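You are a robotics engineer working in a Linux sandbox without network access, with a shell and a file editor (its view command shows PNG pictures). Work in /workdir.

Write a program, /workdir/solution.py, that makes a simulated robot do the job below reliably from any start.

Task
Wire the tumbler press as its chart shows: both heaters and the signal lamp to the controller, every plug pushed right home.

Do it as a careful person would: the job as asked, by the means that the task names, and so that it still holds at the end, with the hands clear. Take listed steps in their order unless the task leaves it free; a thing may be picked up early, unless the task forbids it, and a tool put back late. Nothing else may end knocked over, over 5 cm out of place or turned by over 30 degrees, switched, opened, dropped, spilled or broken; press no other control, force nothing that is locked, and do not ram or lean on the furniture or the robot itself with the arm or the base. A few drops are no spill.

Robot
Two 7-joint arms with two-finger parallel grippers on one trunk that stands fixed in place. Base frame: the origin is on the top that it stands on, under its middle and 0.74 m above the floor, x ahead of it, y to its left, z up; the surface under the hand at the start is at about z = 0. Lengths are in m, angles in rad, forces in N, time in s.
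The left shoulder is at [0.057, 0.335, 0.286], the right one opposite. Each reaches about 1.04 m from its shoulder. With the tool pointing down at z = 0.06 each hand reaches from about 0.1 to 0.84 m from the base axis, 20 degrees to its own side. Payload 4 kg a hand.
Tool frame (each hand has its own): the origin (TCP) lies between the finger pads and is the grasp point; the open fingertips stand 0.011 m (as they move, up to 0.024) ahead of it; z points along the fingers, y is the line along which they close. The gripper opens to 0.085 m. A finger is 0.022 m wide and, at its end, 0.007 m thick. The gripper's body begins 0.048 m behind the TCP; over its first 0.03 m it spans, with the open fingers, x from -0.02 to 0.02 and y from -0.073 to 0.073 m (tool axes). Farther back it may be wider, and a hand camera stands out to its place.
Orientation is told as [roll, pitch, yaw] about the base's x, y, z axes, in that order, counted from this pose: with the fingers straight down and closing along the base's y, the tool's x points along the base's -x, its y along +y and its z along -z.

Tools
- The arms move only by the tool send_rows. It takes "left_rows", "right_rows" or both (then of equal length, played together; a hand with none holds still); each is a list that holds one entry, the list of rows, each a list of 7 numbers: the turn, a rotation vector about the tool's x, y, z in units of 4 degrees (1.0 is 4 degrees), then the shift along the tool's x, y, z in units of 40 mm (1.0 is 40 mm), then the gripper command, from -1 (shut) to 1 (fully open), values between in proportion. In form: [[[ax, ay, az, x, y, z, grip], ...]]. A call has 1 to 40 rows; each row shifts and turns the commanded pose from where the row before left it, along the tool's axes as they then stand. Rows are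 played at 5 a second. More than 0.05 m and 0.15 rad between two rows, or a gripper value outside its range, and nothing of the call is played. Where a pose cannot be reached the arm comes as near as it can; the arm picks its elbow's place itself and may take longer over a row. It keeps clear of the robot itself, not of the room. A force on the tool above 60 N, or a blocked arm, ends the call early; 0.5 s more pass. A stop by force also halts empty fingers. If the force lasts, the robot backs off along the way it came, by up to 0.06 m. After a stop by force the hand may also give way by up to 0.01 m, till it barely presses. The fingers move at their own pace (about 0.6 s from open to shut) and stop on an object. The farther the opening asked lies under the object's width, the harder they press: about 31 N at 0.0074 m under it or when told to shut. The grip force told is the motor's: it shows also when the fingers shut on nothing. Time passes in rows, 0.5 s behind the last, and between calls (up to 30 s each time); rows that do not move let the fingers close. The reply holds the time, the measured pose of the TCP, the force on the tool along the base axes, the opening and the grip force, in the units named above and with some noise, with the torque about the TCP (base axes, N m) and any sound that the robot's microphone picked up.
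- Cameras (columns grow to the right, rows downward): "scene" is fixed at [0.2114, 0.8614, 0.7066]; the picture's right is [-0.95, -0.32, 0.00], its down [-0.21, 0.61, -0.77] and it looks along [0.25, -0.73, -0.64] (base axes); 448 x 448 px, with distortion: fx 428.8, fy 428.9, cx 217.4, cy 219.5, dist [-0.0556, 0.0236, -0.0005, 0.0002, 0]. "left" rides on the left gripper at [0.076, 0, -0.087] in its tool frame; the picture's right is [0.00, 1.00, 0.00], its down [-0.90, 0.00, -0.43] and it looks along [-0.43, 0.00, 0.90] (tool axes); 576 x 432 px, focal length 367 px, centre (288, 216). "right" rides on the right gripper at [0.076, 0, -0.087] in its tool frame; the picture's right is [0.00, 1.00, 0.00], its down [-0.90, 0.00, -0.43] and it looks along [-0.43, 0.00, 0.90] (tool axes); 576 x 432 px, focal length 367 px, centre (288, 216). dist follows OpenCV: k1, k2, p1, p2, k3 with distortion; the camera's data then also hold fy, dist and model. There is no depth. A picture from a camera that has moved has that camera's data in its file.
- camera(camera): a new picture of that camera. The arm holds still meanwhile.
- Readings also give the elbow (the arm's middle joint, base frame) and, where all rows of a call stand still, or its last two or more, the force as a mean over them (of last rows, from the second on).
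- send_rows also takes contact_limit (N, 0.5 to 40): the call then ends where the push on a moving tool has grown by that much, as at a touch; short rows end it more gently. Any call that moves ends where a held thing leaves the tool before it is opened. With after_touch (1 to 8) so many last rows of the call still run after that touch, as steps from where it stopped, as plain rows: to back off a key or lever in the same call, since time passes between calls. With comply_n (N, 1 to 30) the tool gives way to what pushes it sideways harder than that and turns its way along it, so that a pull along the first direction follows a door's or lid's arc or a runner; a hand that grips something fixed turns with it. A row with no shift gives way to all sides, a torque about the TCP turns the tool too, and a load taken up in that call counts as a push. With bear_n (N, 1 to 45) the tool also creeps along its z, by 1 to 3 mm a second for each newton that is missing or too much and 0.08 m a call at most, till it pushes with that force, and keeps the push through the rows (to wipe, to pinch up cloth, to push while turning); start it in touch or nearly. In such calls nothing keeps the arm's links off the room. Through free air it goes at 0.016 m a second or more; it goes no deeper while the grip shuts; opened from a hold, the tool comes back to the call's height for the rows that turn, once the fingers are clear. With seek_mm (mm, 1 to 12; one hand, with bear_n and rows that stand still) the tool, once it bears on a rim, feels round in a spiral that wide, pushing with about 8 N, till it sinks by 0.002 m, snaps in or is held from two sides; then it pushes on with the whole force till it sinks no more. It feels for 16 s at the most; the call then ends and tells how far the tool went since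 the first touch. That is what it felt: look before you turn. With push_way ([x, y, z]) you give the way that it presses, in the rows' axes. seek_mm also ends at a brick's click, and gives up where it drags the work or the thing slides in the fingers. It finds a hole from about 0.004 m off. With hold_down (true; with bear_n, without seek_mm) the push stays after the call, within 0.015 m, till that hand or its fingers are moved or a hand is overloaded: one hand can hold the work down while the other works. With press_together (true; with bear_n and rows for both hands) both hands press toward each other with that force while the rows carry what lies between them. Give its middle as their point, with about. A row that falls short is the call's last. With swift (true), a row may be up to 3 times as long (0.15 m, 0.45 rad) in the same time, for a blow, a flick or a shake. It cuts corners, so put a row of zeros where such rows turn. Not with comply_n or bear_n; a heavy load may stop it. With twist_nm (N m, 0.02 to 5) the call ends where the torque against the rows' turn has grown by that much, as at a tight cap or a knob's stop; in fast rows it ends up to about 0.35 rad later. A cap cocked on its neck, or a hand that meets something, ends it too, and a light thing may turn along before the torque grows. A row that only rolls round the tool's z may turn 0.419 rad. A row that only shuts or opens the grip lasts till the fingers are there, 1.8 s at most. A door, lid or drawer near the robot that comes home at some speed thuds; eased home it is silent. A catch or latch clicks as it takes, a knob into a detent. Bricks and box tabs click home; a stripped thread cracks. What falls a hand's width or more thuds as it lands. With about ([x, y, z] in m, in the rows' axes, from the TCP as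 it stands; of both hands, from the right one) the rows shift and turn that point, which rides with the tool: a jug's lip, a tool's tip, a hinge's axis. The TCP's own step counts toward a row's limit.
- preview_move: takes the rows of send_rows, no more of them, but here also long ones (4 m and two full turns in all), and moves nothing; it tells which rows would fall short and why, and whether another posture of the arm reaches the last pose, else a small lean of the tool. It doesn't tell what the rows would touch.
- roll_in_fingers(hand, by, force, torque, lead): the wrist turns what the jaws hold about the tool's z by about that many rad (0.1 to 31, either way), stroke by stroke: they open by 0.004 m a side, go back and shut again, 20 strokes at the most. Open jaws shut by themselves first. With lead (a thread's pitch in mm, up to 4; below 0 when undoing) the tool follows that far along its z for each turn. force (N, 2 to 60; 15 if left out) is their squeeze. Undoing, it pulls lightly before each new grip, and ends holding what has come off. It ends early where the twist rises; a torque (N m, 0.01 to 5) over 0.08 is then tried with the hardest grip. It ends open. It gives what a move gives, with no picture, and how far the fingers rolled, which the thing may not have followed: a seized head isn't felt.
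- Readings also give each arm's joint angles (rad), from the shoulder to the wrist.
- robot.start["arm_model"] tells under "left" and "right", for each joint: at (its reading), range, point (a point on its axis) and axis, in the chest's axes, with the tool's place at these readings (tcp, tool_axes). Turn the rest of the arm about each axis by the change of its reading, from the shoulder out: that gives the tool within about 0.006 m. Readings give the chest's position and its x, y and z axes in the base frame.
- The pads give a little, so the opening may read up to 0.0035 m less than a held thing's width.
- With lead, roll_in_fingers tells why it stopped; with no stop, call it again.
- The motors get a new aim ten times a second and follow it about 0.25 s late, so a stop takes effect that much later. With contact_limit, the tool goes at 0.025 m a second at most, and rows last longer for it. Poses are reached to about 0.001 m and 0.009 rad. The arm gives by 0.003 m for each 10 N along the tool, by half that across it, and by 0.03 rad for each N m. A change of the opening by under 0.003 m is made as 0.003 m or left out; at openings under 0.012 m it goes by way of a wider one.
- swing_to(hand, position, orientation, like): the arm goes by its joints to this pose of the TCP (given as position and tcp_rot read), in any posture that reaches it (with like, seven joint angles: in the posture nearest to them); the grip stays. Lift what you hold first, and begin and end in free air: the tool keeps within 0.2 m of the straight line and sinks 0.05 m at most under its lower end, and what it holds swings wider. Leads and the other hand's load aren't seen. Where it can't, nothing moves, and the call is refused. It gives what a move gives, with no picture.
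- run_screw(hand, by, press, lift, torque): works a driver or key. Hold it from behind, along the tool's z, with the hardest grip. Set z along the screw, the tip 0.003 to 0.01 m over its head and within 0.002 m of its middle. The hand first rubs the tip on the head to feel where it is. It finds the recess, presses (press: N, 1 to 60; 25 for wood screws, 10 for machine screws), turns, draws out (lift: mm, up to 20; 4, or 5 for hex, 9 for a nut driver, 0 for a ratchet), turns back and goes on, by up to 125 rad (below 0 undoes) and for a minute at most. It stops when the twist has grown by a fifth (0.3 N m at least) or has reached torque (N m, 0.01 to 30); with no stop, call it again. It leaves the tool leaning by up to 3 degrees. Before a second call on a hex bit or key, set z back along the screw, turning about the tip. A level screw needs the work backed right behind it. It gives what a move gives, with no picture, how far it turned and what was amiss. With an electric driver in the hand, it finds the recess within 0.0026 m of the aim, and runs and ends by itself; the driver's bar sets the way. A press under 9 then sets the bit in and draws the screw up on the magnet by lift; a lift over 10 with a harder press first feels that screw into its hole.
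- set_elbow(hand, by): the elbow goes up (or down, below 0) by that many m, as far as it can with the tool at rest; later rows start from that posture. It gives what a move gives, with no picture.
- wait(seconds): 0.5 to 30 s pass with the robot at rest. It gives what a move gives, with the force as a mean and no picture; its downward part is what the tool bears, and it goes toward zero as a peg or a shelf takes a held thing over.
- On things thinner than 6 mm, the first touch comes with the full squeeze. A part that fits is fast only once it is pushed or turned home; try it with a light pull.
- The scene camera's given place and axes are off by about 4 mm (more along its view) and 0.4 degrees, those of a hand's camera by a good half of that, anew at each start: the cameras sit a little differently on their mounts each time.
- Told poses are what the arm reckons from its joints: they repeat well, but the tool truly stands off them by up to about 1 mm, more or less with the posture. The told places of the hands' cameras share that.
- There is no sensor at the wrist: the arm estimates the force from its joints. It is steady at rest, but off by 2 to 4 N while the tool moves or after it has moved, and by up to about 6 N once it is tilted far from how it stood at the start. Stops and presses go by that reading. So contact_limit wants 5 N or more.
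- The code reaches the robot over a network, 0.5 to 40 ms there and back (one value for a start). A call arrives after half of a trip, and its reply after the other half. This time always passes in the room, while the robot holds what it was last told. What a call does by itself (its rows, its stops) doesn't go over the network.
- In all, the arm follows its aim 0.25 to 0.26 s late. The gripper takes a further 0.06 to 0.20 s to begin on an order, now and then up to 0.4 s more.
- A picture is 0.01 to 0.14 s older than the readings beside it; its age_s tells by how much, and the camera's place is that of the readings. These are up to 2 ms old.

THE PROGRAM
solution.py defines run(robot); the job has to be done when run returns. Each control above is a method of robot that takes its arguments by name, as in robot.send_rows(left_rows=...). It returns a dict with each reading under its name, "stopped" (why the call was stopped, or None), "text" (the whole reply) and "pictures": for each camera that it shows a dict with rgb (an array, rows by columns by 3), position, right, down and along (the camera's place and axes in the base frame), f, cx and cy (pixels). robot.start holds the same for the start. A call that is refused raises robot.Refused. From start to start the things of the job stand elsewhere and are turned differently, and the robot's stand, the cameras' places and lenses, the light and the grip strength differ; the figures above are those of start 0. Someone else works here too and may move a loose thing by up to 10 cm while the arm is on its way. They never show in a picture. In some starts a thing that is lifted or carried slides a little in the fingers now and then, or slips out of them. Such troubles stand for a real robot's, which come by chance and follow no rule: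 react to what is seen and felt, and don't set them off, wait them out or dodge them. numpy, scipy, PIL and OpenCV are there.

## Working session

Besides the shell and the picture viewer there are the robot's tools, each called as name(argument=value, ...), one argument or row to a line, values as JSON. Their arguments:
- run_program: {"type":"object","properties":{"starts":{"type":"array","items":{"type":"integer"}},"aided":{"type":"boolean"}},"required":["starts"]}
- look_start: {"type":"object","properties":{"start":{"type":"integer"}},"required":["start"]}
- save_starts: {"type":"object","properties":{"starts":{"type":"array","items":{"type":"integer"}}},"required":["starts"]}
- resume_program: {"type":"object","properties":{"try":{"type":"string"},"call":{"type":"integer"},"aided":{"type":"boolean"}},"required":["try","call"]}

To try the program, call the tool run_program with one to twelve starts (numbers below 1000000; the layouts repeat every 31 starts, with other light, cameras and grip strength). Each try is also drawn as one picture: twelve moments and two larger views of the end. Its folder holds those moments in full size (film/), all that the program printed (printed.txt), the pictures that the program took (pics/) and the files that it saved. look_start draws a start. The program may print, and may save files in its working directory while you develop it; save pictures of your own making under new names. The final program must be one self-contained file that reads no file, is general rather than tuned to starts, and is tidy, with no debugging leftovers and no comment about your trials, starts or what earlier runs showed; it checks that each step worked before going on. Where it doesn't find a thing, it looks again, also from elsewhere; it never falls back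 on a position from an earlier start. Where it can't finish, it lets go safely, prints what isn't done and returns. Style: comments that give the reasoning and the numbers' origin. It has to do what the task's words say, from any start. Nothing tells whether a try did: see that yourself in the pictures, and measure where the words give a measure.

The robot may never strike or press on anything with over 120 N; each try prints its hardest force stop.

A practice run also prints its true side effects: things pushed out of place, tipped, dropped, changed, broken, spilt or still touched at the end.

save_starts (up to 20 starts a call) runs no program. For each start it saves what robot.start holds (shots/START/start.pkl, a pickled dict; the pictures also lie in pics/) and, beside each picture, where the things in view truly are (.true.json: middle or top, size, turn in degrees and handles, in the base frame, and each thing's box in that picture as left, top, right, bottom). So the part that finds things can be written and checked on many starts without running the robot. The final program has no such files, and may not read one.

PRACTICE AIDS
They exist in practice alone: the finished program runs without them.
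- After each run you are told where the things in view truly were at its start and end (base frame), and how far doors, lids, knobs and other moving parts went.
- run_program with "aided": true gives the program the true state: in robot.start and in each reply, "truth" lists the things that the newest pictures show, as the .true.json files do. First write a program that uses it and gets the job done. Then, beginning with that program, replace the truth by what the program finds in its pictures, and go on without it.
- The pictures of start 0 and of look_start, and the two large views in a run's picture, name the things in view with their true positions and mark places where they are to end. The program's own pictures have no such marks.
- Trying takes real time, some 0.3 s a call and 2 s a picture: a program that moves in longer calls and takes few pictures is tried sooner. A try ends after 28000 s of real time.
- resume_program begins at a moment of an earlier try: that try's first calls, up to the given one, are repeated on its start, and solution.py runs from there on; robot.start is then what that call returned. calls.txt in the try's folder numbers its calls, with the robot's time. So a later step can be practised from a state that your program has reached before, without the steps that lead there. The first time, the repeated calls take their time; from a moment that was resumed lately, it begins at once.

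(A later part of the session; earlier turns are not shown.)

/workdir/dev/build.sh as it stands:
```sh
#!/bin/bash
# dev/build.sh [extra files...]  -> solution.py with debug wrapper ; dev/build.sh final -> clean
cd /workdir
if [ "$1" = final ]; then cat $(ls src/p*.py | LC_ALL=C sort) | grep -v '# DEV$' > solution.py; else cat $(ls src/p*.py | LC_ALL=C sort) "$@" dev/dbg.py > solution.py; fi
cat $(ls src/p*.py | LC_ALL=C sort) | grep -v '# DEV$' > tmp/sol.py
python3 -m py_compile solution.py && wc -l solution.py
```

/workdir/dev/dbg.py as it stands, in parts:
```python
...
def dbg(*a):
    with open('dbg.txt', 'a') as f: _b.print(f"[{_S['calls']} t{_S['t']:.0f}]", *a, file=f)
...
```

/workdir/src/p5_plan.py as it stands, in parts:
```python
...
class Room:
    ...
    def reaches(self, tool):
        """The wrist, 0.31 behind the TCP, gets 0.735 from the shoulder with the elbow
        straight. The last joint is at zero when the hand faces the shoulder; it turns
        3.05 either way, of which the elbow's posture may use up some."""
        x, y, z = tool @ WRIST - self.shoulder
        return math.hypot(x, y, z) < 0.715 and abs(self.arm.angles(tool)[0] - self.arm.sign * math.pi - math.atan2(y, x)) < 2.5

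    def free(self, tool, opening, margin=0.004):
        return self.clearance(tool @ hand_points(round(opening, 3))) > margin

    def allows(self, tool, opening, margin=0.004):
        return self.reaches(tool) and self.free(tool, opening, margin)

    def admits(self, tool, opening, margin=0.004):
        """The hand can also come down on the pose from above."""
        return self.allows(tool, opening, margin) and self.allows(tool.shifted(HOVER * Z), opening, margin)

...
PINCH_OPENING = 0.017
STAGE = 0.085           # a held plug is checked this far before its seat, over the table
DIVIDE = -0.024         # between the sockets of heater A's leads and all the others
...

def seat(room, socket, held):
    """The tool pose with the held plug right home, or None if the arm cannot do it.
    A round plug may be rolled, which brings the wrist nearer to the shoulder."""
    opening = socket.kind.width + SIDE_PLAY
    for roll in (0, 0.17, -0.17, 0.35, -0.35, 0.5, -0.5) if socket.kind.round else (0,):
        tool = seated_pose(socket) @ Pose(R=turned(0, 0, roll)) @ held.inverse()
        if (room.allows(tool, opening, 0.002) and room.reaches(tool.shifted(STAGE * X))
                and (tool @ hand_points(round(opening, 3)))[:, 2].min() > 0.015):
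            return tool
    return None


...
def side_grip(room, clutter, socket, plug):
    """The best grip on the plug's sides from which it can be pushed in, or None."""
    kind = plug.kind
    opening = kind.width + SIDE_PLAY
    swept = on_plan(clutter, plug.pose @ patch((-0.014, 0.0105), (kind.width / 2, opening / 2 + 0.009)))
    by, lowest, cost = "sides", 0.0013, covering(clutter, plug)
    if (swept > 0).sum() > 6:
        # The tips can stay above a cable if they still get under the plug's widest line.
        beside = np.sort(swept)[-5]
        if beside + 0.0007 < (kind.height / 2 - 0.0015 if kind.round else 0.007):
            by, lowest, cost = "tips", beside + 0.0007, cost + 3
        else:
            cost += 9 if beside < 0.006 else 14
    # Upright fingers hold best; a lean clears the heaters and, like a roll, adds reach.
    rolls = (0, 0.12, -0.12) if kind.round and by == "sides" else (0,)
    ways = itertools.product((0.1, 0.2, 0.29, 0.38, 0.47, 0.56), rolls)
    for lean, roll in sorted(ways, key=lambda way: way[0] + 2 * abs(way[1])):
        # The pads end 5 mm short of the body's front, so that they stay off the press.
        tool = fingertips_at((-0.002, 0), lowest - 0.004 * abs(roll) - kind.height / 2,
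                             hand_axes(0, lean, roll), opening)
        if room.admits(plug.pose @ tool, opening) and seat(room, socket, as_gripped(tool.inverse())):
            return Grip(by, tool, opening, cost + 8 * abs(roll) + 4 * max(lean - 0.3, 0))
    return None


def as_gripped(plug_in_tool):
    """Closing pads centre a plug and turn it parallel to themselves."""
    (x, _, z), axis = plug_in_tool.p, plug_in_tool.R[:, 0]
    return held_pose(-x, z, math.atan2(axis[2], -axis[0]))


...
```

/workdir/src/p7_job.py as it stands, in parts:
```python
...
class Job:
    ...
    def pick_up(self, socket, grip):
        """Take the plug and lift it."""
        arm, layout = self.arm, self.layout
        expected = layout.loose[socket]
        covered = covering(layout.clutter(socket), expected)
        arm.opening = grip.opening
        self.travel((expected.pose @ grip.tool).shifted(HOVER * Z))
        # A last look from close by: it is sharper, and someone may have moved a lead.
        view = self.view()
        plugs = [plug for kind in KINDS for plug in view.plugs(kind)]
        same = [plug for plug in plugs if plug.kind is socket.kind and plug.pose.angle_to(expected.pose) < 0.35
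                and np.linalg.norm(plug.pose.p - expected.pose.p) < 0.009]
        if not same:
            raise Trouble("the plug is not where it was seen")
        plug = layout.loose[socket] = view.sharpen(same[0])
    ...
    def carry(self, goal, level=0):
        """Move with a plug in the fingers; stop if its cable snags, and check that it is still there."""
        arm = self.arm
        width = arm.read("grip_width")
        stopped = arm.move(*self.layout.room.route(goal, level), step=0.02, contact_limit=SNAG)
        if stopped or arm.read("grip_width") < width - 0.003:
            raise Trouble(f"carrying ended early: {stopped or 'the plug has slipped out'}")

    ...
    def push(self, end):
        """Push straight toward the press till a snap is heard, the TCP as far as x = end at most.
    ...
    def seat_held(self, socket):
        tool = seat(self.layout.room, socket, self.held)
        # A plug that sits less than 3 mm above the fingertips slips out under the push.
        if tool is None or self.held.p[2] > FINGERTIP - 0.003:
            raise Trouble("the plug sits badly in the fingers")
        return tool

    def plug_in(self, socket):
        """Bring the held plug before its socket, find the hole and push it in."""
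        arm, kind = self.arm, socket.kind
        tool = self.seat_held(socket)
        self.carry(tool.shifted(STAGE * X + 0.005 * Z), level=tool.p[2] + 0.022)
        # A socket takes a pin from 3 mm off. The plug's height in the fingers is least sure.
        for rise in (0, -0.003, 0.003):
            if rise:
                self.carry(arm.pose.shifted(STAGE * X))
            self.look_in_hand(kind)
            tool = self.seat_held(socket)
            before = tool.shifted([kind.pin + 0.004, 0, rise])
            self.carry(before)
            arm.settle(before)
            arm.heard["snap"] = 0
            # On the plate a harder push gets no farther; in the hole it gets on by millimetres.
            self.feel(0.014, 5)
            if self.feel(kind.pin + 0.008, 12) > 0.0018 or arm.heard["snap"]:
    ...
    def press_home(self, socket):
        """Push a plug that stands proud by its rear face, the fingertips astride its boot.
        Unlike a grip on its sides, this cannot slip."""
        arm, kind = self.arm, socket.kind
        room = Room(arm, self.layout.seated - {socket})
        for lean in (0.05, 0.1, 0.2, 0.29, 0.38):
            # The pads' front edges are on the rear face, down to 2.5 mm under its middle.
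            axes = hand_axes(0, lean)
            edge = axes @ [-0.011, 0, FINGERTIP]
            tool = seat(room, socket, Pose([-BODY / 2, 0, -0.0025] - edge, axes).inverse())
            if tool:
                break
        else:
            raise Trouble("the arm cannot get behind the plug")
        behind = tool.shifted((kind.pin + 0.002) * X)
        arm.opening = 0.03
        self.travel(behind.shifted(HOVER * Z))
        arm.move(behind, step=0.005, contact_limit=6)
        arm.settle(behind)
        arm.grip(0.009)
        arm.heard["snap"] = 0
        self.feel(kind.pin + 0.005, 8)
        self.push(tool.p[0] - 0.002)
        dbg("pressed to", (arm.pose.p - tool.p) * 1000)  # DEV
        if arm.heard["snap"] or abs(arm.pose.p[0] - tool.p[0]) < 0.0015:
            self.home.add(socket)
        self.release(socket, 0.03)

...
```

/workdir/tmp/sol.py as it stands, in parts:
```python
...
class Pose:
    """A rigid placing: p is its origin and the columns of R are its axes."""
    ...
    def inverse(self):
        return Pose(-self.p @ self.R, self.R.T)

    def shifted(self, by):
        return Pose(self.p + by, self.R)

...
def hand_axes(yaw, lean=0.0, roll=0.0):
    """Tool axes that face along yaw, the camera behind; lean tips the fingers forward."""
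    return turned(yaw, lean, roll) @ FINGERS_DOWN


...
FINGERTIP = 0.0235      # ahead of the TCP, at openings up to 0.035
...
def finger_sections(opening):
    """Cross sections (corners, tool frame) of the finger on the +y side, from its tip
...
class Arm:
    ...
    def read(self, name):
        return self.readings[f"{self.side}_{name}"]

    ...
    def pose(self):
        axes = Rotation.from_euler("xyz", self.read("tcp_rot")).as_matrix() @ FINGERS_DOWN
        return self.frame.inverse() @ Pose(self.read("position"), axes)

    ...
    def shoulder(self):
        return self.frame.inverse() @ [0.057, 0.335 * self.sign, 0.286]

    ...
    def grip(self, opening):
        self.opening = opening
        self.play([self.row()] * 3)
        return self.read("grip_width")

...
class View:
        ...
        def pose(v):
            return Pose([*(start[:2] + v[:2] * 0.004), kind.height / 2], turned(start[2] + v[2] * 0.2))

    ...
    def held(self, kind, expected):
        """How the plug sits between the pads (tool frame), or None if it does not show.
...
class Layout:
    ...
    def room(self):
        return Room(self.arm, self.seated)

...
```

```bash
cd /workdir; cat > tmp/ed3.py <<'E'
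import re
def rep(f,a,b,n=1):
    s=open('/workdir/src/'+f).read(); assert s.count(a)>=1,(f,a); assert n==0 or s.count(a)==n,(f,a,s.count(a)); open('/workdir/src/'+f,'w').write(s.replace(a,b))
E
cat > tmp/e.py <<'E'
from ed3 import rep
rep('p5_plan.py','''def seat(room, socket, held):
    """The tool pose with the held plug right home, or None if the arm cannot do it.
    A round plug may be rolled, which brings the wrist nearer to the shoulder."""
''','''def seat(room, socket, held, margin=0.001):
    """The tool pose with the held plug right home, or None if the arm cannot do it.
    A round plug may be rolled, which brings the wrist nearer to the shoulder."""
''')
rep('p5_plan.py','''        if (room.allows(tool, opening, 0.002) and room.reaches(tool.shifted(STAGE * X))
''','''        if (room.free(tool, opening, margin) and room.reaches(tool.shifted((0.01 + 4 * margin) * X))
''')
rep('p5_plan.py','(0.1, 0.2, 0.29, 0.38, 0.47, 0.56), rolls)','(0.1, 0.18, 0.25, 0.32, 0.4, 0.48, 0.56), rolls)')
rep('p5_plan.py','''        if room.admits(plug.pose @ tool, opening) and seat(room, socket, as_gripped(tool.inverse())):
''','''        if room.admits(plug.pose @ tool, opening) and seat(room, socket, as_gripped(tool.inverse()), 0.004):
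''')
rep('p7_job.py','''        # A plug that sits less than 3 mm above the fingertips slips out under the push.
        if tool is None or self.held.p[2] > FINGERTIP - 0.003:
''','''        # A plug whose axis is not 2.5 mm above the pads' lowest corner slips out under the push.
        bite = -(self.held.inverse() @ finger_sections(0)[0])[:, 2].min()
        if tool is None or bite < 0.0025:
            dbg("bad seat", tool is None, bite)  # DEV
''')
rep('p7_job.py','''        tool = self.seat_held(socket)
        self.carry(tool.shifted(STAGE * X + 0.005 * Z), level=tool.p[2] + 0.022)
        # A socket takes a pin from 3 mm off. The plug's height in the fingers is least sure.
        for rise in (0, -0.003, 0.003):
            if rise:
                self.carry(arm.pose.shifted(STAGE * X))
''','''        # The plug is checked over the table, with the hand upright so that the arm reaches.
        stage = Pose(self.seat_held(socket).p + STAGE * X + 0.005 * Z, hand_axes(math.pi))
        self.carry(stage, level=stage.p[2] + 0.017)
        # A socket takes a pin from 3 mm off. The plug's height in the fingers is least sure.
        for rise in (0, -0.003, 0.003):
            if rise:
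                self.carry(before)
                self.carry(stage)
''')
rep('p7_job.py','''        arm.opening = grip.opening
''','''        arm.grip(grip.opening)
''',2)
rep('p7_job.py','''        arm.opening = 0.03
''','''        arm.grip(0.03)
''')
rep('p5_plan.py','''STAGE = 0.085           # a held plug is checked this far before its seat, over the table''','''STAGE = 0.085           # a held plug is checked this far before its seat''')
E
cd tmp; python3 e.py; cd ..; dev/build.sh; cat src/p2_press.py | sed -n 150,215p
```

```text
1681 solution.py
        outline = ((close_up.project(points, mount(v)) - pixels) * normals).sum(1)
        return np.r_[outline, v[:6] / 0.01]     # a weak pull toward the told mount

    first = least_squares(lambda v: np.r_[mount_misfit(v), v[3:] / 0.004], np.zeros(6),
                          loss="soft_l1").x
    arm.mount = mount(first)
    pictures = []
    for place, turn, lean in SOCKET_VIEWS:
        arm.go(arm.viewpoint(place, math.pi + turn, lean))
        pictures.append(arm.picture())
    shift = line_up_sockets(pictures)
    seen = [(picture, socket, see_socket(picture, shift.inverse() @ picture.camera, socket))
            for picture in pictures for socket in SOCKETS]
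    seen = [sighting for sighting in seen if sighting[2] is not None]
    if len({socket for _, socket, _ in seen}) < 7:
        return False

    def press(v):
        return shift @ Pose([v[6], v[7], 0], turned(v[8]))

    def socket_misfit(v):
        return np.concatenate([
            picture.project(press(v) @ [0, socket.y, SOCKET_Z], picture.tool @ mount(v)) - pixel
            for picture, socket, pixel in seen])

    best = least_squares(lambda v: np.r_[mount_misfit(v), 0.5 * socket_misfit(v)],
                         np.r_[first, 0, 0, 0], x_scale=0.001, loss="soft_l1", f_scale=0.3).x
    arm.mount, arm.frame = mount(best), arm.frame @ press(best)
    return np.median(abs(socket_misfit(best))) < 1.0


def find_press(robot):
    """Look for the press, park the arm that is not needed and return the other."""
    readings = dict(robot.start)
    arms = [Arm(robot, side, readings) for side in ("left", "right")]
    pictures = [Picture(data) for data in robot.start["pictures"].values()]
    for ahead, aside, lean in ((0.36, 0.2, -0.2), (0.45, 0.3, -0.1), (0.3, 0.2, -0.4)):
        for arm in arms:
            arm.go(Pose([*arm.pose.p[:2], 0.42], arm.pose.R),
                   Pose([ahead, aside * arm.sign, 0.42], hand_axes(0, lean)))
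        pictures += [arm.picture() for arm in arms]
        frame = rough_press(pictures)
        if frame:
            break
    else:
        raise Trouble("the press is nowhere to be seen")
    # Only the arm on the side away from which the sockets face can turn its hand to them.
    idle, arm = arms if frame.heading > 0 else arms[::-1]
    idle.go(Pose([0.3, 0.6 * idle.sign, 0.42], hand_axes(0.6 * idle.sign)),
            Pose([0.0, 0.72 * idle.sign, 0.36], hand_axes(1.5 * idle.sign)))
    arm.frame = frame
    for _ in range(3):
        arm.swing(Pose([0.12, 0, 0.4], hand_axes(math.pi, -0.2)))
        if measure_press(arm):
            return arm
        pictures.append(Picture(robot.camera(camera="scene")["pictures"]["scene"]))
        arm.go(Pose([0.15, 0, 0.42], hand_axes(math.pi, 0.2)))
        pictures.append(Picture(robot.camera(camera=arm.side)["pictures"][arm.side]))
        arm.frame = rough_press(pictures) or frame
    raise Trouble("the sockets could not be measured")
```

run_program(
  starts=[8,9,10,11,12,13,14,15,16,17,18,19],
  aided=true,
)

```text
start 8: the program ran to its end; ended at 574 s after 355 calls; force stops 0; side effects: none; picture: runs/020_start8/film.png
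truly, at the start (base frame, m): heater lead middle [0.627, -0.222, 0.004]; heater plug middle [0.758, -0.355, 0.008], turned -136.0 degrees; heater plug middle [0.497, -0.088, 0.008], turned 44.0 degrees; probe lead middle [0.7, -0.187, 0.003]; probe plug middle [0.84, -0.315, 0.006], turned -133.0 degrees; probe plug middle [0.562, -0.058, 0.006], turned 47.0 degrees; lamp lead middle [0.618, -0.019, 0.003]; lamp plug middle [0.745, -0.156, 0.006], turned -137.0 degrees; lamp plug middle [0.498, 0.125, 0.006], turned 37.0 degrees; heater lead middle [0.331, 0.11, 0.004]; heater plug middle [0.457, -0.028, 0.008], turned -138.0 degrees; heater plug middle [0.205, 0.248, 0.008], turned 42.0 degrees; probe lead middle [0.403, 0.18, 0.003]; probe plug middle [0.528, 0.039, 0.007], turned -135.0 degrees; probe plug middle [0.278, 0.322, 0.007], turned 42.0 degrees
truly, at the end (base frame, m): heater lead middle [0.633, -0.141, 0.028]; heater plug middle [0.64, -0.275, 0.045], turned 136.0 degrees; heater plug middle [0.516, -0.15, 0.045], turned 135.0 degrees; probe lead middle [0.599, -0.105, 0.025]; probe plug middle [0.6, -0.238, 0.045], turned 135.0 degrees; probe plug middle [0.48, -0.118, 0.045], turned 135.0 degrees; lamp lead middle [0.433, 0.054, 0.024]; lamp plug middle [0.448, -0.082, 0.045], turned 135.0 degrees; lamp plug middle [0.31, 0.056, 0.045], turned 135.0 degrees; heater lead middle [0.375, 0.089, 0.03]; heater plug middle [0.414, -0.048, 0.045], turned 135.0 degrees; heater plug middle [0.23, 0.135, 0.045], turned 134.0 degrees; probe lead middle [0.338, 0.124, 0.031]; probe plug middle [0.378, -0.016, 0.045], turned 135.0 degrees; probe plug middle [0.19, 0.172, 0.045], turned 135.0 degrees
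All ten plugs are home. | calls 355 t 573.8 cpu 63

start 9: the program ran to its end; ended at 637 s after 387 calls; force stops 0; side effects: none; picture: runs/020_start9/film.png
truly, at the start (base frame, m): heater lead middle [0.554, -0.224, 0.004]; heater plug middle [0.666, -0.373, 0.008], turned -143.0 degrees; heater plug middle [0.441, -0.075, 0.008], turned 37.0 degrees; probe lead middle [0.591, -0.117, 0.003]; probe plug middle [0.707, -0.265, 0.006], turned -142.0 degrees; probe plug middle [0.475, 0.033, 0.006], turned 38.0 degrees; lamp lead middle [0.516, 0.022, 0.003]; lamp plug middle [0.651, -0.107, 0.006], turned -134.0 degrees; lamp plug middle [0.381, 0.15, 0.006], turned 46.0 degrees; heater lead middle [0.257, 0.13, 0.005]; heater plug middle [0.376, -0.013, 0.008], turned -139.0 degrees; heater plug middle [0.135, 0.272, 0.008], turned 40.0 degrees; probe lead middle [0.298, 0.079, 0.003]; probe plug middle [0.458, -0.021, 0.007], turned -122.0 degrees; probe plug middle [0.138, 0.18, 0.007], turned 58.0 degrees
truly, at the end (base frame, m): heater lead middle [0.597, -0.177, 0.027]; heater plug middle [0.605, -0.31, 0.045], turned 135.0 degrees; heater plug middle [0.48, -0.186, 0.045], turned 135.0 degrees; probe lead middle [0.563, -0.14, 0.026]; probe plug middle [0.565, -0.274, 0.045], turned 135.0 degrees; probe plug middle [0.445, -0.153, 0.045], turned 135.0 degrees; lamp lead middle [0.401, 0.017, 0.024]; lamp plug middle [0.413, -0.118, 0.045], turned 135.0 degrees; lamp plug middle [0.275, 0.02, 0.045], turned 134.0 degrees; heater lead middle [0.34, 0.055, 0.03]; heater plug middle [0.378, -0.084, 0.045], turned 136.0 degrees; heater plug middle [0.195, 0.1, 0.046], turned 134.0 degrees; probe lead middle [0.299,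 0.085, 0.022]; probe plug middle [0.343, -0.052, 0.045], turned 135.0 degrees; probe plug middle [0.155, 0.136, 0.045], turned 135.0 degrees
All ten plugs are home. | calls 387 t 636.5 cpu 74

start 10: the program ran to its end; ended at 589 s after 361 calls; force stops 0; side effects: none; picture: runs/020_start10/film.png
truly, at the start (base frame, m): heater lead middle [0.556, -0.171, 0.004]; heater plug middle [0.661, -0.325, 0.008], turned -146.0 degrees; heater plug middle [0.451, -0.017, 0.008], turned 34.0 degrees; probe lead middle [0.663, -0.106, 0.003]; probe plug middle [0.786, -0.249, 0.006], turned -139.0 degrees; probe plug middle [0.54, 0.038, 0.006], turned 41.0 degrees; lamp lead middle [0.483, 0.071, 0.003]; lamp plug middle [0.618, -0.057, 0.006], turned -134.0 degrees; lamp plug middle [0.348, 0.2, 0.006], turned 46.0 degrees; heater lead middle [0.302, 0.03, 0.004]; heater plug middle [0.443, -0.093, 0.008], turned -131.0 degrees; heater plug middle [0.161, 0.152, 0.008], turned 49.0 degrees; probe lead middle [0.324, 0.17, 0.003]; probe plug middle [0.463, 0.043, 0.007], turned -132.0 degrees; probe plug middle [0.185, 0.298, 0.007], turned 48.0 degrees
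truly, at the end (base frame, m): heater lead middle [0.598, -0.177, 0.028]; heater plug middle [0.605, -0.31, 0.046], turned 136.0 degrees; heater plug middle [0.48, -0.186, 0.045], turned 135.0 degrees; probe lead middle [0.563, -0.14, 0.025]; probe plug middle [0.565, -0.274, 0.045], turned 135.0 degrees; probe plug middle [0.445, -0.153, 0.045], turned 135.0 degrees; lamp lead middle [0.397, 0.019, 0.024]; lamp plug middle [0.413, -0.117, 0.045], turned 135.0 degrees; lamp plug middle [0.275, 0.02, 0.045], turned 135.0 degrees; heater lead middle [0.34, 0.054, 0.03]; heater plug middle [0.378, -0.084, 0.045], turned 136.0 degrees; heater plug middle [0.195, 0.1, 0.045], turned 134.0 degrees; probe lead middle [0.303, 0.088, 0.031]; probe plug middle [0.343, -0.052, 0.045], turned 135.0 degrees; probe plug middle [0.155, 0.136, 0.045], turned 135.0 degrees
All ten plugs are home. | calls 361 t 589.4 cpu 66

start 11: the program ran to its end; ended at 770 s after 464 calls; force stops 0; side effects: none; picture: runs/020_start11/film.png
truly, at the start (base frame, m): heater lead middle [0.277, -0.11, 0.004]; heater plug middle [0.12, -0.212, 0.008], turned 123.0 degrees; heater plug middle [0.433, -0.008, 0.008], turned -57.0 degrees; probe lead middle [0.145, -0.165, 0.003]; probe plug middle [0.001, -0.289, 0.006], turned 127.0 degrees; probe plug middle [0.283, -0.035, 0.006], turned -48.0 degrees; lamp lead middle [0.496, -0.049, 0.003]; lamp plug middle [0.349, -0.164, 0.006], turned 128.0 degrees; lamp plug middle [0.643, 0.066, 0.006], turned -52.0 degrees; heater lead middle [0.591, 0.083, 0.004]; heater plug middle [0.451, -0.038, 0.008], turned 126.0 degrees; heater plug middle [0.723, 0.215, 0.008], turned -44.0 degrees; probe lead middle [0.614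, 0.208, 0.003]; probe plug middle [0.501, 0.056, 0.007], turned 143.0 degrees; probe plug middle [0.726, 0.36, 0.007], turned -37.0 degrees
truly, at the end (base frame, m): heater lead middle [0.248, -0.174, 0.028]; heater plug middle [0.114, -0.18, 0.045], turned 45.0 degrees; heater plug middle [0.239, -0.056, 0.045], turned 45.0 degrees; probe lead middle [0.271, -0.145, 0.024]; probe plug middle [0.151, -0.141, 0.045], turned 45.0 degrees; probe plug middle [0.271, -0.021, 0.045], turned 45.0 degrees; lamp lead middle [0.444, 0.025, 0.026]; lamp plug middle [0.307, 0.012, 0.045], turned 45.0 degrees; lamp plug middle [0.445, 0.149, 0.044], turned 45.0 degrees; heater lead middle [0.479, 0.083, 0.033]; heater plug middle [0.341, 0.046, 0.045], turned 46.0 degrees; heater plug middle [0.524, 0.229, 0.046], turned 44.0 degrees; probe lead middle [0.512, 0.122, 0.029]; probe plug middle [0.373, 0.081, 0.045], turned 45.0 degrees; probe plug middle [0.561, 0.269, 0.045], turned 45.0 degrees
All ten plugs are home. | calls 464 t 769.9 cpu 128

start 12: the program ran to its end; ended at 721 s after 432 calls; force stops 0; side effects: none; picture: runs/020_start12/film.png
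truly, at the start (base frame, m): heater lead middle [0.217, -0.108, 0.004]; heater plug middle [0.359, 0.012, 0.008], turned -50.0 degrees; probe lead middle [0.322, -0.154, 0.004]; probe plug middle [0.209, -0.305, 0.006], turned 142.0 degrees; probe plug middle [0.438, -0.004, 0.006], turned -43.0 degrees; lamp lead middle [0.444, -0.055, 0.003]; lamp plug middle [0.311, -0.181, 0.006], turned 141.0 degrees; lamp plug middle [0.584, 0.066, 0.006], turned -48.0 degrees; heater lead middle [0.543, 0.198, 0.004]; heater plug middle [0.423, 0.055, 0.008], turned 141.0 degrees; heater plug middle [0.677, 0.323, 0.008], turned -55.0 degrees; probe lead middle [0.644, 0.331, 0.003]; probe plug middle [0.511, 0.196, 0.007], turned 134.0 degrees; probe plug middle [0.774, 0.467, 0.007], turned -44.0 degrees
truly, at the end (base frame, m): heater lead middle [0.317, -0.104, 0.027]; heater plug middle [0.185, -0.11, 0.045], turned 46.0 degrees; heater plug middle [0.309, 0.014, 0.045], turned 45.0 degrees; probe lead middle [0.35, -0.072, 0.024]; probe plug middle [0.221, -0.07, 0.045], turned 45.0 degrees; probe plug middle [0.342, 0.05, 0.045], turned 45.0 degrees; lamp lead middle [0.512, 0.094, 0.022]; lamp plug middle [0.377, 0.082, 0.045], turned 45.0 degrees; lamp plug middle [0.515, 0.22, 0.045], turned 45.0 degrees; heater lead middle [0.548, 0.156, 0.027]; heater plug middle [0.411, 0.116, 0.045], turned 45.0 degrees; heater plug middle [0.595, 0.3, 0.045], turned 45.0 degrees; probe lead middle [0.585, 0.193, 0.029]; probe plug middle [0.443, 0.152, 0.045], turned 45.0 degrees; probe plug middle [0.632, 0.34, 0.045], turned 45.0 degrees
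All ten plugs are home. | calls 432 t 721.5 cpu 81

start 13: the program ran to its end; ended at 783 s after 476 calls; force stops 0; side effects: none; picture: runs/020_start13/film.png
truly, at the start (base frame, m): heater lead middle [0.512, -0.175, 0.004]; heater plug middle [0.661, -0.287, 0.008], turned -126.0 degrees; heater plug middle [0.368, -0.054, 0.008], turned 47.0 degrees; probe lead middle [0.629, -0.284, 0.003]; probe plug middle [0.758, -0.422, 0.006], turned -137.0 degrees; probe plug middle [0.501, -0.145, 0.006], turned 43.0 degrees; lamp lead middle [0.48, 0.02, 0.003]; lamp plug middle [0.639, -0.077, 0.006], turned -121.0 degrees; lamp plug middle [0.321, 0.117, 0.006], turned 59.0 degrees; heater lead middle [0.275, 0.089, 0.004]; heater plug middle [0.418, -0.031, 0.008], turned -130.0 degrees; heater plug middle [0.132, 0.209, 0.008], turned 50.0 degrees; probe lead middle [0.418, 0.123, 0.003]; probe plug middle [0.57, 0.011, 0.007], turned -126.0 degrees; probe plug middle [0.265, 0.235, 0.007], turned 54.0 degrees
truly, at the end (base frame, m): heater lead middle [0.598, -0.182, 0.027]; heater plug middle [0.605, -0.31, 0.046], turned 137.0 degrees; heater plug middle [0.481, -0.184, 0.046], turned 137.0 degrees; probe lead middle [0.566, -0.142, 0.023]; probe plug middle [0.565, -0.274, 0.045], turned 135.0 degrees; probe plug middle [0.445, -0.153, 0.045], turned 135.0 degrees; lamp lead middle [0.397, 0.019, 0.022]; lamp plug middle [0.413, -0.118, 0.045], turned 135.0 degrees; lamp plug middle [0.275, 0.02, 0.045], turned 135.0 degrees; heater lead middle [0.34, 0.054, 0.031]; heater plug middle [0.378, -0.084, 0.045], turned 136.0 degrees; heater plug middle [0.195, 0.1, 0.045], turned 135.0 degrees; probe lead middle [0.304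, 0.09, 0.033]; probe plug middle [0.343, -0.052, 0.045], turned 135.0 degrees; probe plug middle [0.155, 0.137, 0.045], turned 135.0 degrees
All ten plugs are home. | calls 476 t 782.9 cpu 91

start 14: the program ran to its end; ended at 558 s after 335 calls; force stops 0; side effects: none; picture: runs/020_start14/film.png
truly, at the start (base frame, m): heater lead middle [0.291, -0.188, 0.004]; heater plug middle [0.226, -0.36, 0.008], turned 167.0 degrees; heater plug middle [0.395, -0.032, 0.008], turned -40.0 degrees; probe lead middle [0.22, -0.23, 0.003]; probe plug middle [0.112, -0.385, 0.006], turned 149.0 degrees; probe plug middle [0.327, -0.075, 0.006], turned -38.0 degrees; lamp lead middle [0.464, -0.152, 0.003]; lamp plug middle [0.348, -0.298, 0.006], turned 141.0 degrees; lamp plug middle [0.58, -0.006, 0.006], turned -39.0 degrees; heater lead middle [0.586, 0.059, 0.004]; heater plug middle [0.434, -0.05, 0.008], turned 126.0 degrees; heater plug middle [0.737, 0.167, 0.008], turned -54.0 degrees; probe lead middle [0.664, 0.225, 0.003]; probe plug middle [0.568, 0.063, 0.007], turned 149.0 degrees; probe plug middle [0.76, 0.388, 0.007], turned -31.0 degrees
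truly, at the end (base frame, m): heater lead middle [0.318, -0.173, 0.027]; heater plug middle [0.185, -0.181, 0.045], turned 46.0 degrees; heater plug middle [0.309, -0.056, 0.045], turned 45.0 degrees; probe lead middle [0.353, -0.141, 0.025]; probe plug middle [0.221, -0.141, 0.045], turned 45.0 degrees; probe plug middle [0.342, -0.021, 0.045], turned 45.0 degrees; lamp lead middle [0.515, 0.026, 0.026]; lamp plug middle [0.377, 0.011, 0.044], turned 45.0 degrees; lamp plug middle [0.515, 0.149, 0.045], turned 45.0 degrees; heater lead middle [0.55, 0.083, 0.033]; heater plug middle [0.411, 0.046, 0.045], turned 46.0 degrees; heater plug middle [0.595, 0.229, 0.045], turned 44.0 degrees; probe lead middle [0.582, 0.122, 0.029]; probe plug middle [0.443, 0.081, 0.045], turned 45.0 degrees; probe plug middle [0.631, 0.269, 0.045], turned 45.0 degrees
All ten plugs are home. | calls 335 t 558.4 cpu 62

start 15: the program ran to its end; ended at 806 s after 489 calls; force stops 0; side effects: none; picture: runs/020_start15/film.png
truly, at the start (base frame, m): heater lead middle [0.622, -0.164, 0.004]; heater plug middle [0.771, -0.274, 0.008], turned -123.0 degrees; heater plug middle [0.489, -0.031, 0.008], turned 39.0 degrees; probe lead middle [0.662, -0.132, 0.003]; probe plug middle [0.816, -0.242, 0.006], turned -125.0 degrees; probe plug middle [0.519, -0.007, 0.006], turned 44.0 degrees; lamp lead middle [0.425, -0.035, 0.003]; lamp plug middle [0.575, -0.147, 0.006], turned -126.0 degrees; lamp plug middle [0.276, 0.076, 0.006], turned 54.0 degrees; heater lead middle [0.247, 0.133, 0.004]; heater plug middle [0.393, 0.018, 0.008], turned -128.0 degrees; heater plug middle [0.1, 0.249, 0.008], turned 52.0 degrees; probe lead middle [0.293, 0.186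, 0.003]; probe plug middle [0.446, 0.076, 0.007], turned -126.0 degrees; probe plug middle [0.139, 0.297, 0.007], turned 54.0 degrees
truly, at the end (base frame, m): heater lead middle [0.598, -0.177, 0.025]; heater plug middle [0.605, -0.31, 0.045], turned 135.0 degrees; heater plug middle [0.48, -0.186, 0.045], turned 135.0 degrees; probe lead middle [0.566, -0.143, 0.024]; probe plug middle [0.565, -0.274, 0.045], turned 135.0 degrees; probe plug middle [0.445, -0.153, 0.045], turned 135.0 degrees; lamp lead middle [0.396, 0.018, 0.021]; lamp plug middle [0.413, -0.118, 0.045], turned 135.0 degrees; lamp plug middle [0.275, 0.02, 0.044], turned 135.0 degrees; heater lead middle [0.341, 0.054, 0.031]; heater plug middle [0.378, -0.084, 0.045], turned 136.0 degrees; heater plug middle [0.195, 0.1, 0.045], turned 134.0 degrees; probe lead middle [0.303, 0.089, 0.033]; probe plug middle [0.343, -0.052, 0.045], turned 135.0 degrees; probe plug middle [0.155, 0.136, 0.045], turned 135.0 degrees
All ten plugs are home. | calls 489 t 806.4 cpu 100

start 16: the program ran to its end; ended at 880 s after 521 calls; force stops 0; side effects: none; picture: runs/020_start16/film.png
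truly, at the start (base frame, m): heater lead middle [0.646, -0.146, 0.004]; heater plug middle [0.769, -0.286, 0.008], turned -139.0 degrees; heater plug middle [0.522, -0.006, 0.008], turned 41.0 degrees; probe lead middle [0.75, -0.155, 0.003]; probe plug middle [0.902, -0.267, 0.006], turned -127.0 degrees; probe plug middle [0.599, -0.041, 0.006], turned 53.0 degrees; lamp lead middle [0.538, 0.073, 0.003]; lamp plug middle [0.673, -0.056, 0.006], turned -134.0 degrees; lamp plug middle [0.403, 0.202, 0.006], turned 46.0 degrees; heater lead middle [0.298, 0.155, 0.004]; heater plug middle [0.421, 0.014, 0.008], turned -139.0 degrees; heater plug middle [0.176, 0.296, 0.008], turned 41.0 degrees; probe lead middle [0.396, 0.186, 0.003]; probe plug middle [0.532, 0.054, 0.007], turned -134.0 degrees; probe plug middle [0.26, 0.317, 0.007], turned 46.0 degrees
truly, at the end (base frame, m): heater lead middle [0.669, -0.176, 0.029]; heater plug middle [0.675, -0.31, 0.045], turned 135.0 degrees; heater plug middle [0.551, -0.186, 0.045], turned 135.0 degrees; probe lead middle [0.63, -0.14, 0.024]; probe plug middle [0.636, -0.274, 0.045], turned 135.0 degrees; probe plug middle [0.515, -0.153, 0.045], turned 135.0 degrees; lamp lead middle [0.467, 0.02, 0.024]; lamp plug middle [0.483, -0.118, 0.045], turned 135.0 degrees; lamp plug middle [0.345, 0.02, 0.045], turned 135.0 degrees; heater lead middle [0.411, 0.055, 0.029]; heater plug middle [0.449, -0.084, 0.045], turned 136.0 degrees; heater plug middle [0.265, 0.1, 0.045], turned 135.0 degrees; probe lead middle [0.373, 0.089, 0.029]; probe plug middle [0.414, -0.051, 0.045], turned 136.0 degrees; probe plug middle [0.226, 0.136, 0.045], turned 134.0 degrees
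All ten plugs are home. | calls 521 t 879.4 cpu 103

start 17: the program ran to its end; ended at 636 s after 380 calls; force stops 0; side effects: none; picture: runs/020_start17/film.png
truly, at the start (base frame, m): heater lead middle [0.598, -0.168, 0.004]; heater plug middle [0.749, -0.278, 0.008], turned -126.0 degrees; heater plug middle [0.447, -0.058, 0.008], turned 54.0 degrees; probe lead middle [0.715, -0.192, 0.003]; probe plug middle [0.843, -0.33, 0.006], turned -137.0 degrees; probe plug middle [0.587, -0.053, 0.006], turned 43.0 degrees; lamp lead middle [0.509, 0.076, 0.003]; lamp plug middle [0.638, -0.059, 0.006], turned -136.0 degrees; lamp plug middle [0.38, 0.211, 0.006], turned 44.0 degrees; heater lead middle [0.37, 0.126, 0.004]; heater plug middle [0.497, -0.01, 0.008], turned -138.0 degrees; heater plug middle [0.244, 0.263, 0.008], turned 42.0 degrees; probe lead middle [0.302, 0.195, 0.003]; probe plug middle [0.435, 0.062, 0.006], turned -136.0 degrees; probe plug middle [0.166, 0.326, 0.007], turned 46.0 degrees
truly, at the end (base frame, m): heater lead middle [0.669, -0.176, 0.028]; heater plug middle [0.675, -0.31, 0.045], turned 135.0 degrees; heater plug middle [0.551, -0.186, 0.045], turned 135.0 degrees; probe lead middle [0.633, -0.142, 0.025]; probe plug middle [0.636, -0.274, 0.045], turned 135.0 degrees; probe plug middle [0.515, -0.153, 0.045], turned 135.0 degrees; lamp lead middle [0.446, -0.005, 0.041]; lamp plug middle [0.484, -0.117, 0.046], turned 135.0 degrees; lamp plug middle [0.346, 0.02, 0.045], turned 135.0 degrees; heater lead middle [0.41, 0.054, 0.029]; heater plug middle [0.449, -0.084, 0.045], turned 136.0 degrees; heater plug middle [0.266, 0.1, 0.045], turned 135.0 degrees; probe lead middle [0.373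, 0.089, 0.03]; probe plug middle [0.414, -0.052, 0.045], turned 135.0 degrees; probe plug middle [0.226, 0.137, 0.045], turned 135.0 degrees
All ten plugs are home. | calls 380 t 635.8 cpu 73

start 18: the program ran to its end; ended at 564 s after 347 calls; force stops 0; side effects: none; picture: runs/020_start18/film.png
truly, at the start (base frame, m): heater lead middle [0.251, -0.088, 0.004]; heater plug middle [0.087, -0.178, 0.008], turned 119.0 degrees; heater plug middle [0.415, 0.001, 0.008], turned -61.0 degrees; probe lead middle [0.334, -0.176, 0.003]; probe plug middle [0.22, -0.326, 0.006], turned 143.0 degrees; probe plug middle [0.449, -0.026, 0.006], turned -37.0 degrees; lamp lead middle [0.574, 0.026, 0.003]; lamp plug middle [0.459, -0.121, 0.006], turned 142.0 degrees; lamp plug middle [0.689, 0.173, 0.006], turned -38.0 degrees; heater lead middle [0.639, 0.182, 0.006]; heater plug middle [0.522, 0.036, 0.008], turned 141.0 degrees; heater plug middle [0.755, 0.329, 0.008], turned -36.0 degrees; probe lead middle [0.687, 0.28, 0.003]; probe plug middle [0.579, 0.131, 0.006], turned 138.0 degrees; probe plug middle [0.787, 0.437, 0.007], turned -34.0 degrees
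truly, at the end (base frame, m): heater lead middle [0.318, -0.103, 0.028]; heater plug middle [0.185, -0.11, 0.045], turned 45.0 degrees; heater plug middle [0.309, 0.015, 0.045], turned 45.0 degrees; probe lead middle [0.355, -0.068, 0.025]; probe plug middle [0.221, -0.07, 0.045], turned 45.0 degrees; probe plug middle [0.342, 0.05, 0.045], turned 45.0 degrees; lamp lead middle [0.515, 0.096, 0.026]; lamp plug middle [0.377, 0.082, 0.045], turned 45.0 degrees; lamp plug middle [0.515, 0.22, 0.044], turned 45.0 degrees; heater lead middle [0.55, 0.154, 0.033]; heater plug middle [0.411, 0.117, 0.045], turned 46.0 degrees; heater plug middle [0.595, 0.3, 0.045], turned 45.0 degrees; probe lead middle [0.582, 0.192, 0.029]; probe plug middle [0.443, 0.152, 0.045], turned 45.0 degrees; probe plug middle [0.632, 0.34, 0.045], turned 45.0 degrees
All ten plugs are home. | calls 347 t 564.4 cpu 62

start 19: the program ran to its end; ended at 585 s after 352 calls; force stops 0; side effects: none; picture: runs/020_start19/film.png
truly, at the start (base frame, m): heater lead middle [0.598, -0.198, 0.004]; heater plug middle [0.735, -0.325, 0.008], turned -133.0 degrees; heater plug middle [0.461, -0.071, 0.008], turned 47.0 degrees; probe lead middle [0.716, -0.172, 0.003]; probe plug middle [0.859, -0.295, 0.006], turned -131.0 degrees; probe plug middle [0.574, -0.047, 0.006], turned 49.0 degrees; lamp lead middle [0.62, 0.013, 0.003]; lamp plug middle [0.754, -0.117, 0.006], turned -134.0 degrees; lamp plug middle [0.486, 0.143, 0.006], turned 46.0 degrees; heater lead middle [0.43, 0.109, 0.005]; heater plug middle [0.515, -0.057, 0.008], turned -153.0 degrees; heater plug middle [0.345, 0.276, 0.008], turned 28.0 degrees; probe lead middle [0.378, 0.169, 0.003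]; probe plug middle [0.515, 0.039, 0.007], turned -134.0 degrees; probe plug middle [0.242, 0.299, 0.007], turned 47.0 degrees
truly, at the end (base frame, m): heater lead middle [0.669, -0.176, 0.028]; heater plug middle [0.675, -0.31, 0.045], turned 135.0 degrees; heater plug middle [0.551, -0.186, 0.045], turned 135.0 degrees; probe lead middle [0.632, -0.141, 0.025]; probe plug middle [0.636, -0.274, 0.045], turned 136.0 degrees; probe plug middle [0.515, -0.153, 0.045], turned 135.0 degrees; lamp lead middle [0.468, 0.019, 0.022]; lamp plug middle [0.483, -0.118, 0.044], turned 135.0 degrees; lamp plug middle [0.345, 0.02, 0.045], turned 135.0 degrees; heater lead middle [0.41, 0.052, 0.029]; heater plug middle [0.449, -0.084, 0.045], turned 136.0 degrees; heater plug middle [0.266, 0.1, 0.046], turned 134.0 degrees; probe lead middle [0.374, 0.087, 0.03]; probe plug middle [0.414, -0.052, 0.045], turned 135.0 degrees; probe plug middle [0.226, 0.136, 0.045], turned 135.0 degrees
All ten plugs are home. | calls 352 t 585.1 cpu 65
```

```bash
cd /workdir; ls runs/020_start13; dev/s 020 900; tail -3 runs/020_start13/calls.txt | cut -c1-300
```

```text
calls.txt
dbg.txt
film
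film.png
joints.pkl
log.pkl
pics
printed.txt
solution.py
020_start10 calls 361 t 589 
    26:hA+S 59:pB-S 90:pA+S 121:hB-E5.0 140:hB-S1.0 170:lp-S 204:lp+S 236:hB+S1.0 266:hA-S 300:pB+S 331:pA-S 
    !361 All ten plugs are home.
020_start11 calls 464 t 770 
    
    ?26 MISSING ['heater A PROBE']
    ?36 MISSING ['heater A PROBE']
    36:pA+E4.0 
    ?55 MISSING ['heater A PROBE']
    ?65 MISSING ['heater A PROBE']
    65:hA+cable4.9 
    ?82 MISSING ['heater A PROBE']
    ?92 MISSING ['heater A PROBE']
    92:hA+S1.0 
    ?123 MISSING ['heater A PROBE']
    ?133 MISSING ['heater A PROBE']
    133:pB-S 
    ?163 MISSING ['heater A PROBE']
    ?173 MISSING ['heater A PROBE']
    173:hB-S 
    ?201 MISSING ['heater A PROBE']
    ?211 MISSING ['heater A PROBE']
    211:lp-S 
    ?239 MISSING ['heater A PROBE']
    ?249 MISSING ['heater A PROBE']
    249:pA+S1.0 287:lp+S 320:hB+S 354:pB+S 384:pA-S1.7 414:hA-cable4.5 433:hA-S 
    !464 All ten plugs are home.
020_start12 calls 432 t 722 
    26:hB-S2.0 55:hA+E4.0 73:hA+S 108:pB-S1.4 139:hB+tips4.0 161:hB+S1.0 192:pB+S 223:lp-cable6.3 241:pA-S 274:pA+cable5.8 291:lp+S 319:pA+S1.0 349:hA-S 380:lp-cable7.6 401:lp-S 
    !432 All ten plugs are home.
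020_start13 calls 476 t 783 
    26:hA+E4.0 45:pB-S 76:lp-S 110:hB-S1.0 143:hA+S 174:pA+E4.0 
    !181 controller PROBE A: carrying ended early: stopped in row 11 (right hand): the force on the tool changed by as much as was asked; the commanded pose now lies on the row's line, as far along as the tool got
    191:pA+cable5.2 208:lp+tips4.0 226:lp+S1.0 257:hB+S1.0 289:pB+S 320:pA-E4.0 
    !326 heater A PROBE: the fingers closed to 35.5 mm
    336:pA+E7.5 
    ?343 >> send_rows ['stopped in row 2 (right hand): the held thing left the tool; the commanded pose is now the measured one']
    !343 controller PROBE A: carrying ended early: stopped in row 2 (right hand): the held thing left the tool; the commanded pose is now the measured one
    353:pA+cable7.3 370:pA+S 412:pA-S 446:hA-S 
    !476 All ten plugs are home.
020_start14 calls 335 t 558 
    26:hB-S 53:pB-S 79:lp+S 114:hA+S1.0 145:lp-S1.0 175:hB+S 204:pA+cable4.9 221:pA+S 251:pB+S 277:pA-S 304:hA-S 
    !335 All ten plugs are home.
020_start15 calls 489 t 806 
    26:hB-tips3.0 44:hB-S 75:hA+cable4.6 92:hA+tips3.0 111:pA+cable4.5 128:lp-S1.0 161:hA+S 194:lp+S 
    !197 lamp SIGNAL: the plug is not where it was seen
    207:pA+S1.0 239:lp+S2.5 
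    !242 lamp SIGNAL: the plug is not where it was seen
    252:pB-S 283:hA-S 314:lp+cable4.6 332:lp+E5.0 
    !339 lamp SIGNAL: the fingers closed to 31.1 mm
    349:lp+S6.0 380:pA-S 409:hB+tips4.0 428:hB+S1.0 460:pB+S 
    !489 All ten plugs are home.
020_start16 calls 521 t 879 
    26:pA+S 64:hA+S1.0 97:hB-S 128:pB-tips3.0 150:lp-cable4.7 167:lp-S 198:pB-E5.0 217:pB-tips6.5 236:hB+S 267:pB-S1.0 299:lp+tips4.0 317:lp+cable4.9 334:pB+S 364:lp+E4.0 
    !367 lamp SIGNAL: a cable lies across the plug
    377:lp+tips5.5 395:hA-S2.0 424:pA-S0.4 455:lp+E6.5 
    !461 lamp SIGNAL: the fingers closed to 30.7 mm
    471:lp+cable7.2 490:lp+S 
    !521 All ten plugs are home.
020_start17 calls 380 t 636 
    26:pA+S 57:hA+E5.0 75:lp-S 103:hA+S1.0 135:hB-S1.0 166:pB-E5.0 184:pB-S1.0 214:lp+S1.0 245:hA-S2.0 273:pA-S1.0 304:hB+tips4.0 322:hB+S1.0 350:pB+S 
    !380 All ten plugs are home.
020_start18 calls 347 t 564 
    26:hA+S 56:pA+S 86:hB-S 118:lp-S 146:pB-E4.0 164:pB-S 195:hB+S 227:lp+S 254:hA-S 285:pB+S 316:pA-S 
    !347 All ten plugs are home.
020_start19 calls 352 t 585 
    26:pA+S 56:hA+E5.0 74:hA+S1.0 105:pB-S1.0 136:hB-S1.0 165:lp+S 192:lp-S1.0 225:hA-S1.0 260:pA-S0.4 293:pB+S1.0 324:hB+S 
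    !352 All ten plugs are home.
020_start8 calls 355 t 574 
    26:hB-S1.0 55:pB-S 87:lp+S 119:lp-S1.0 148:hA+E4.0 170:pA+S 203:hA+S 233:hB+S1.0 262:hA-S 294:pB+S 323:pA-S 
    !355 All ten plugs are home.
020_start9 calls 387 t 636 
    26:hA+S1.0 61:pA+S1.0 91:lp+S 123:pB-S1.0 152:lp-S 183:hB-cable5.7 200:hB-tips3.0 218:hB-S 251:hB+S 283:pA-S 313:hA-S 341:pB+E4.0 359:pB+S 
    !387 All ten plugs are home.
474 780.8 s camera
475 782.9 s send_rows
476 782.9 s camera
```

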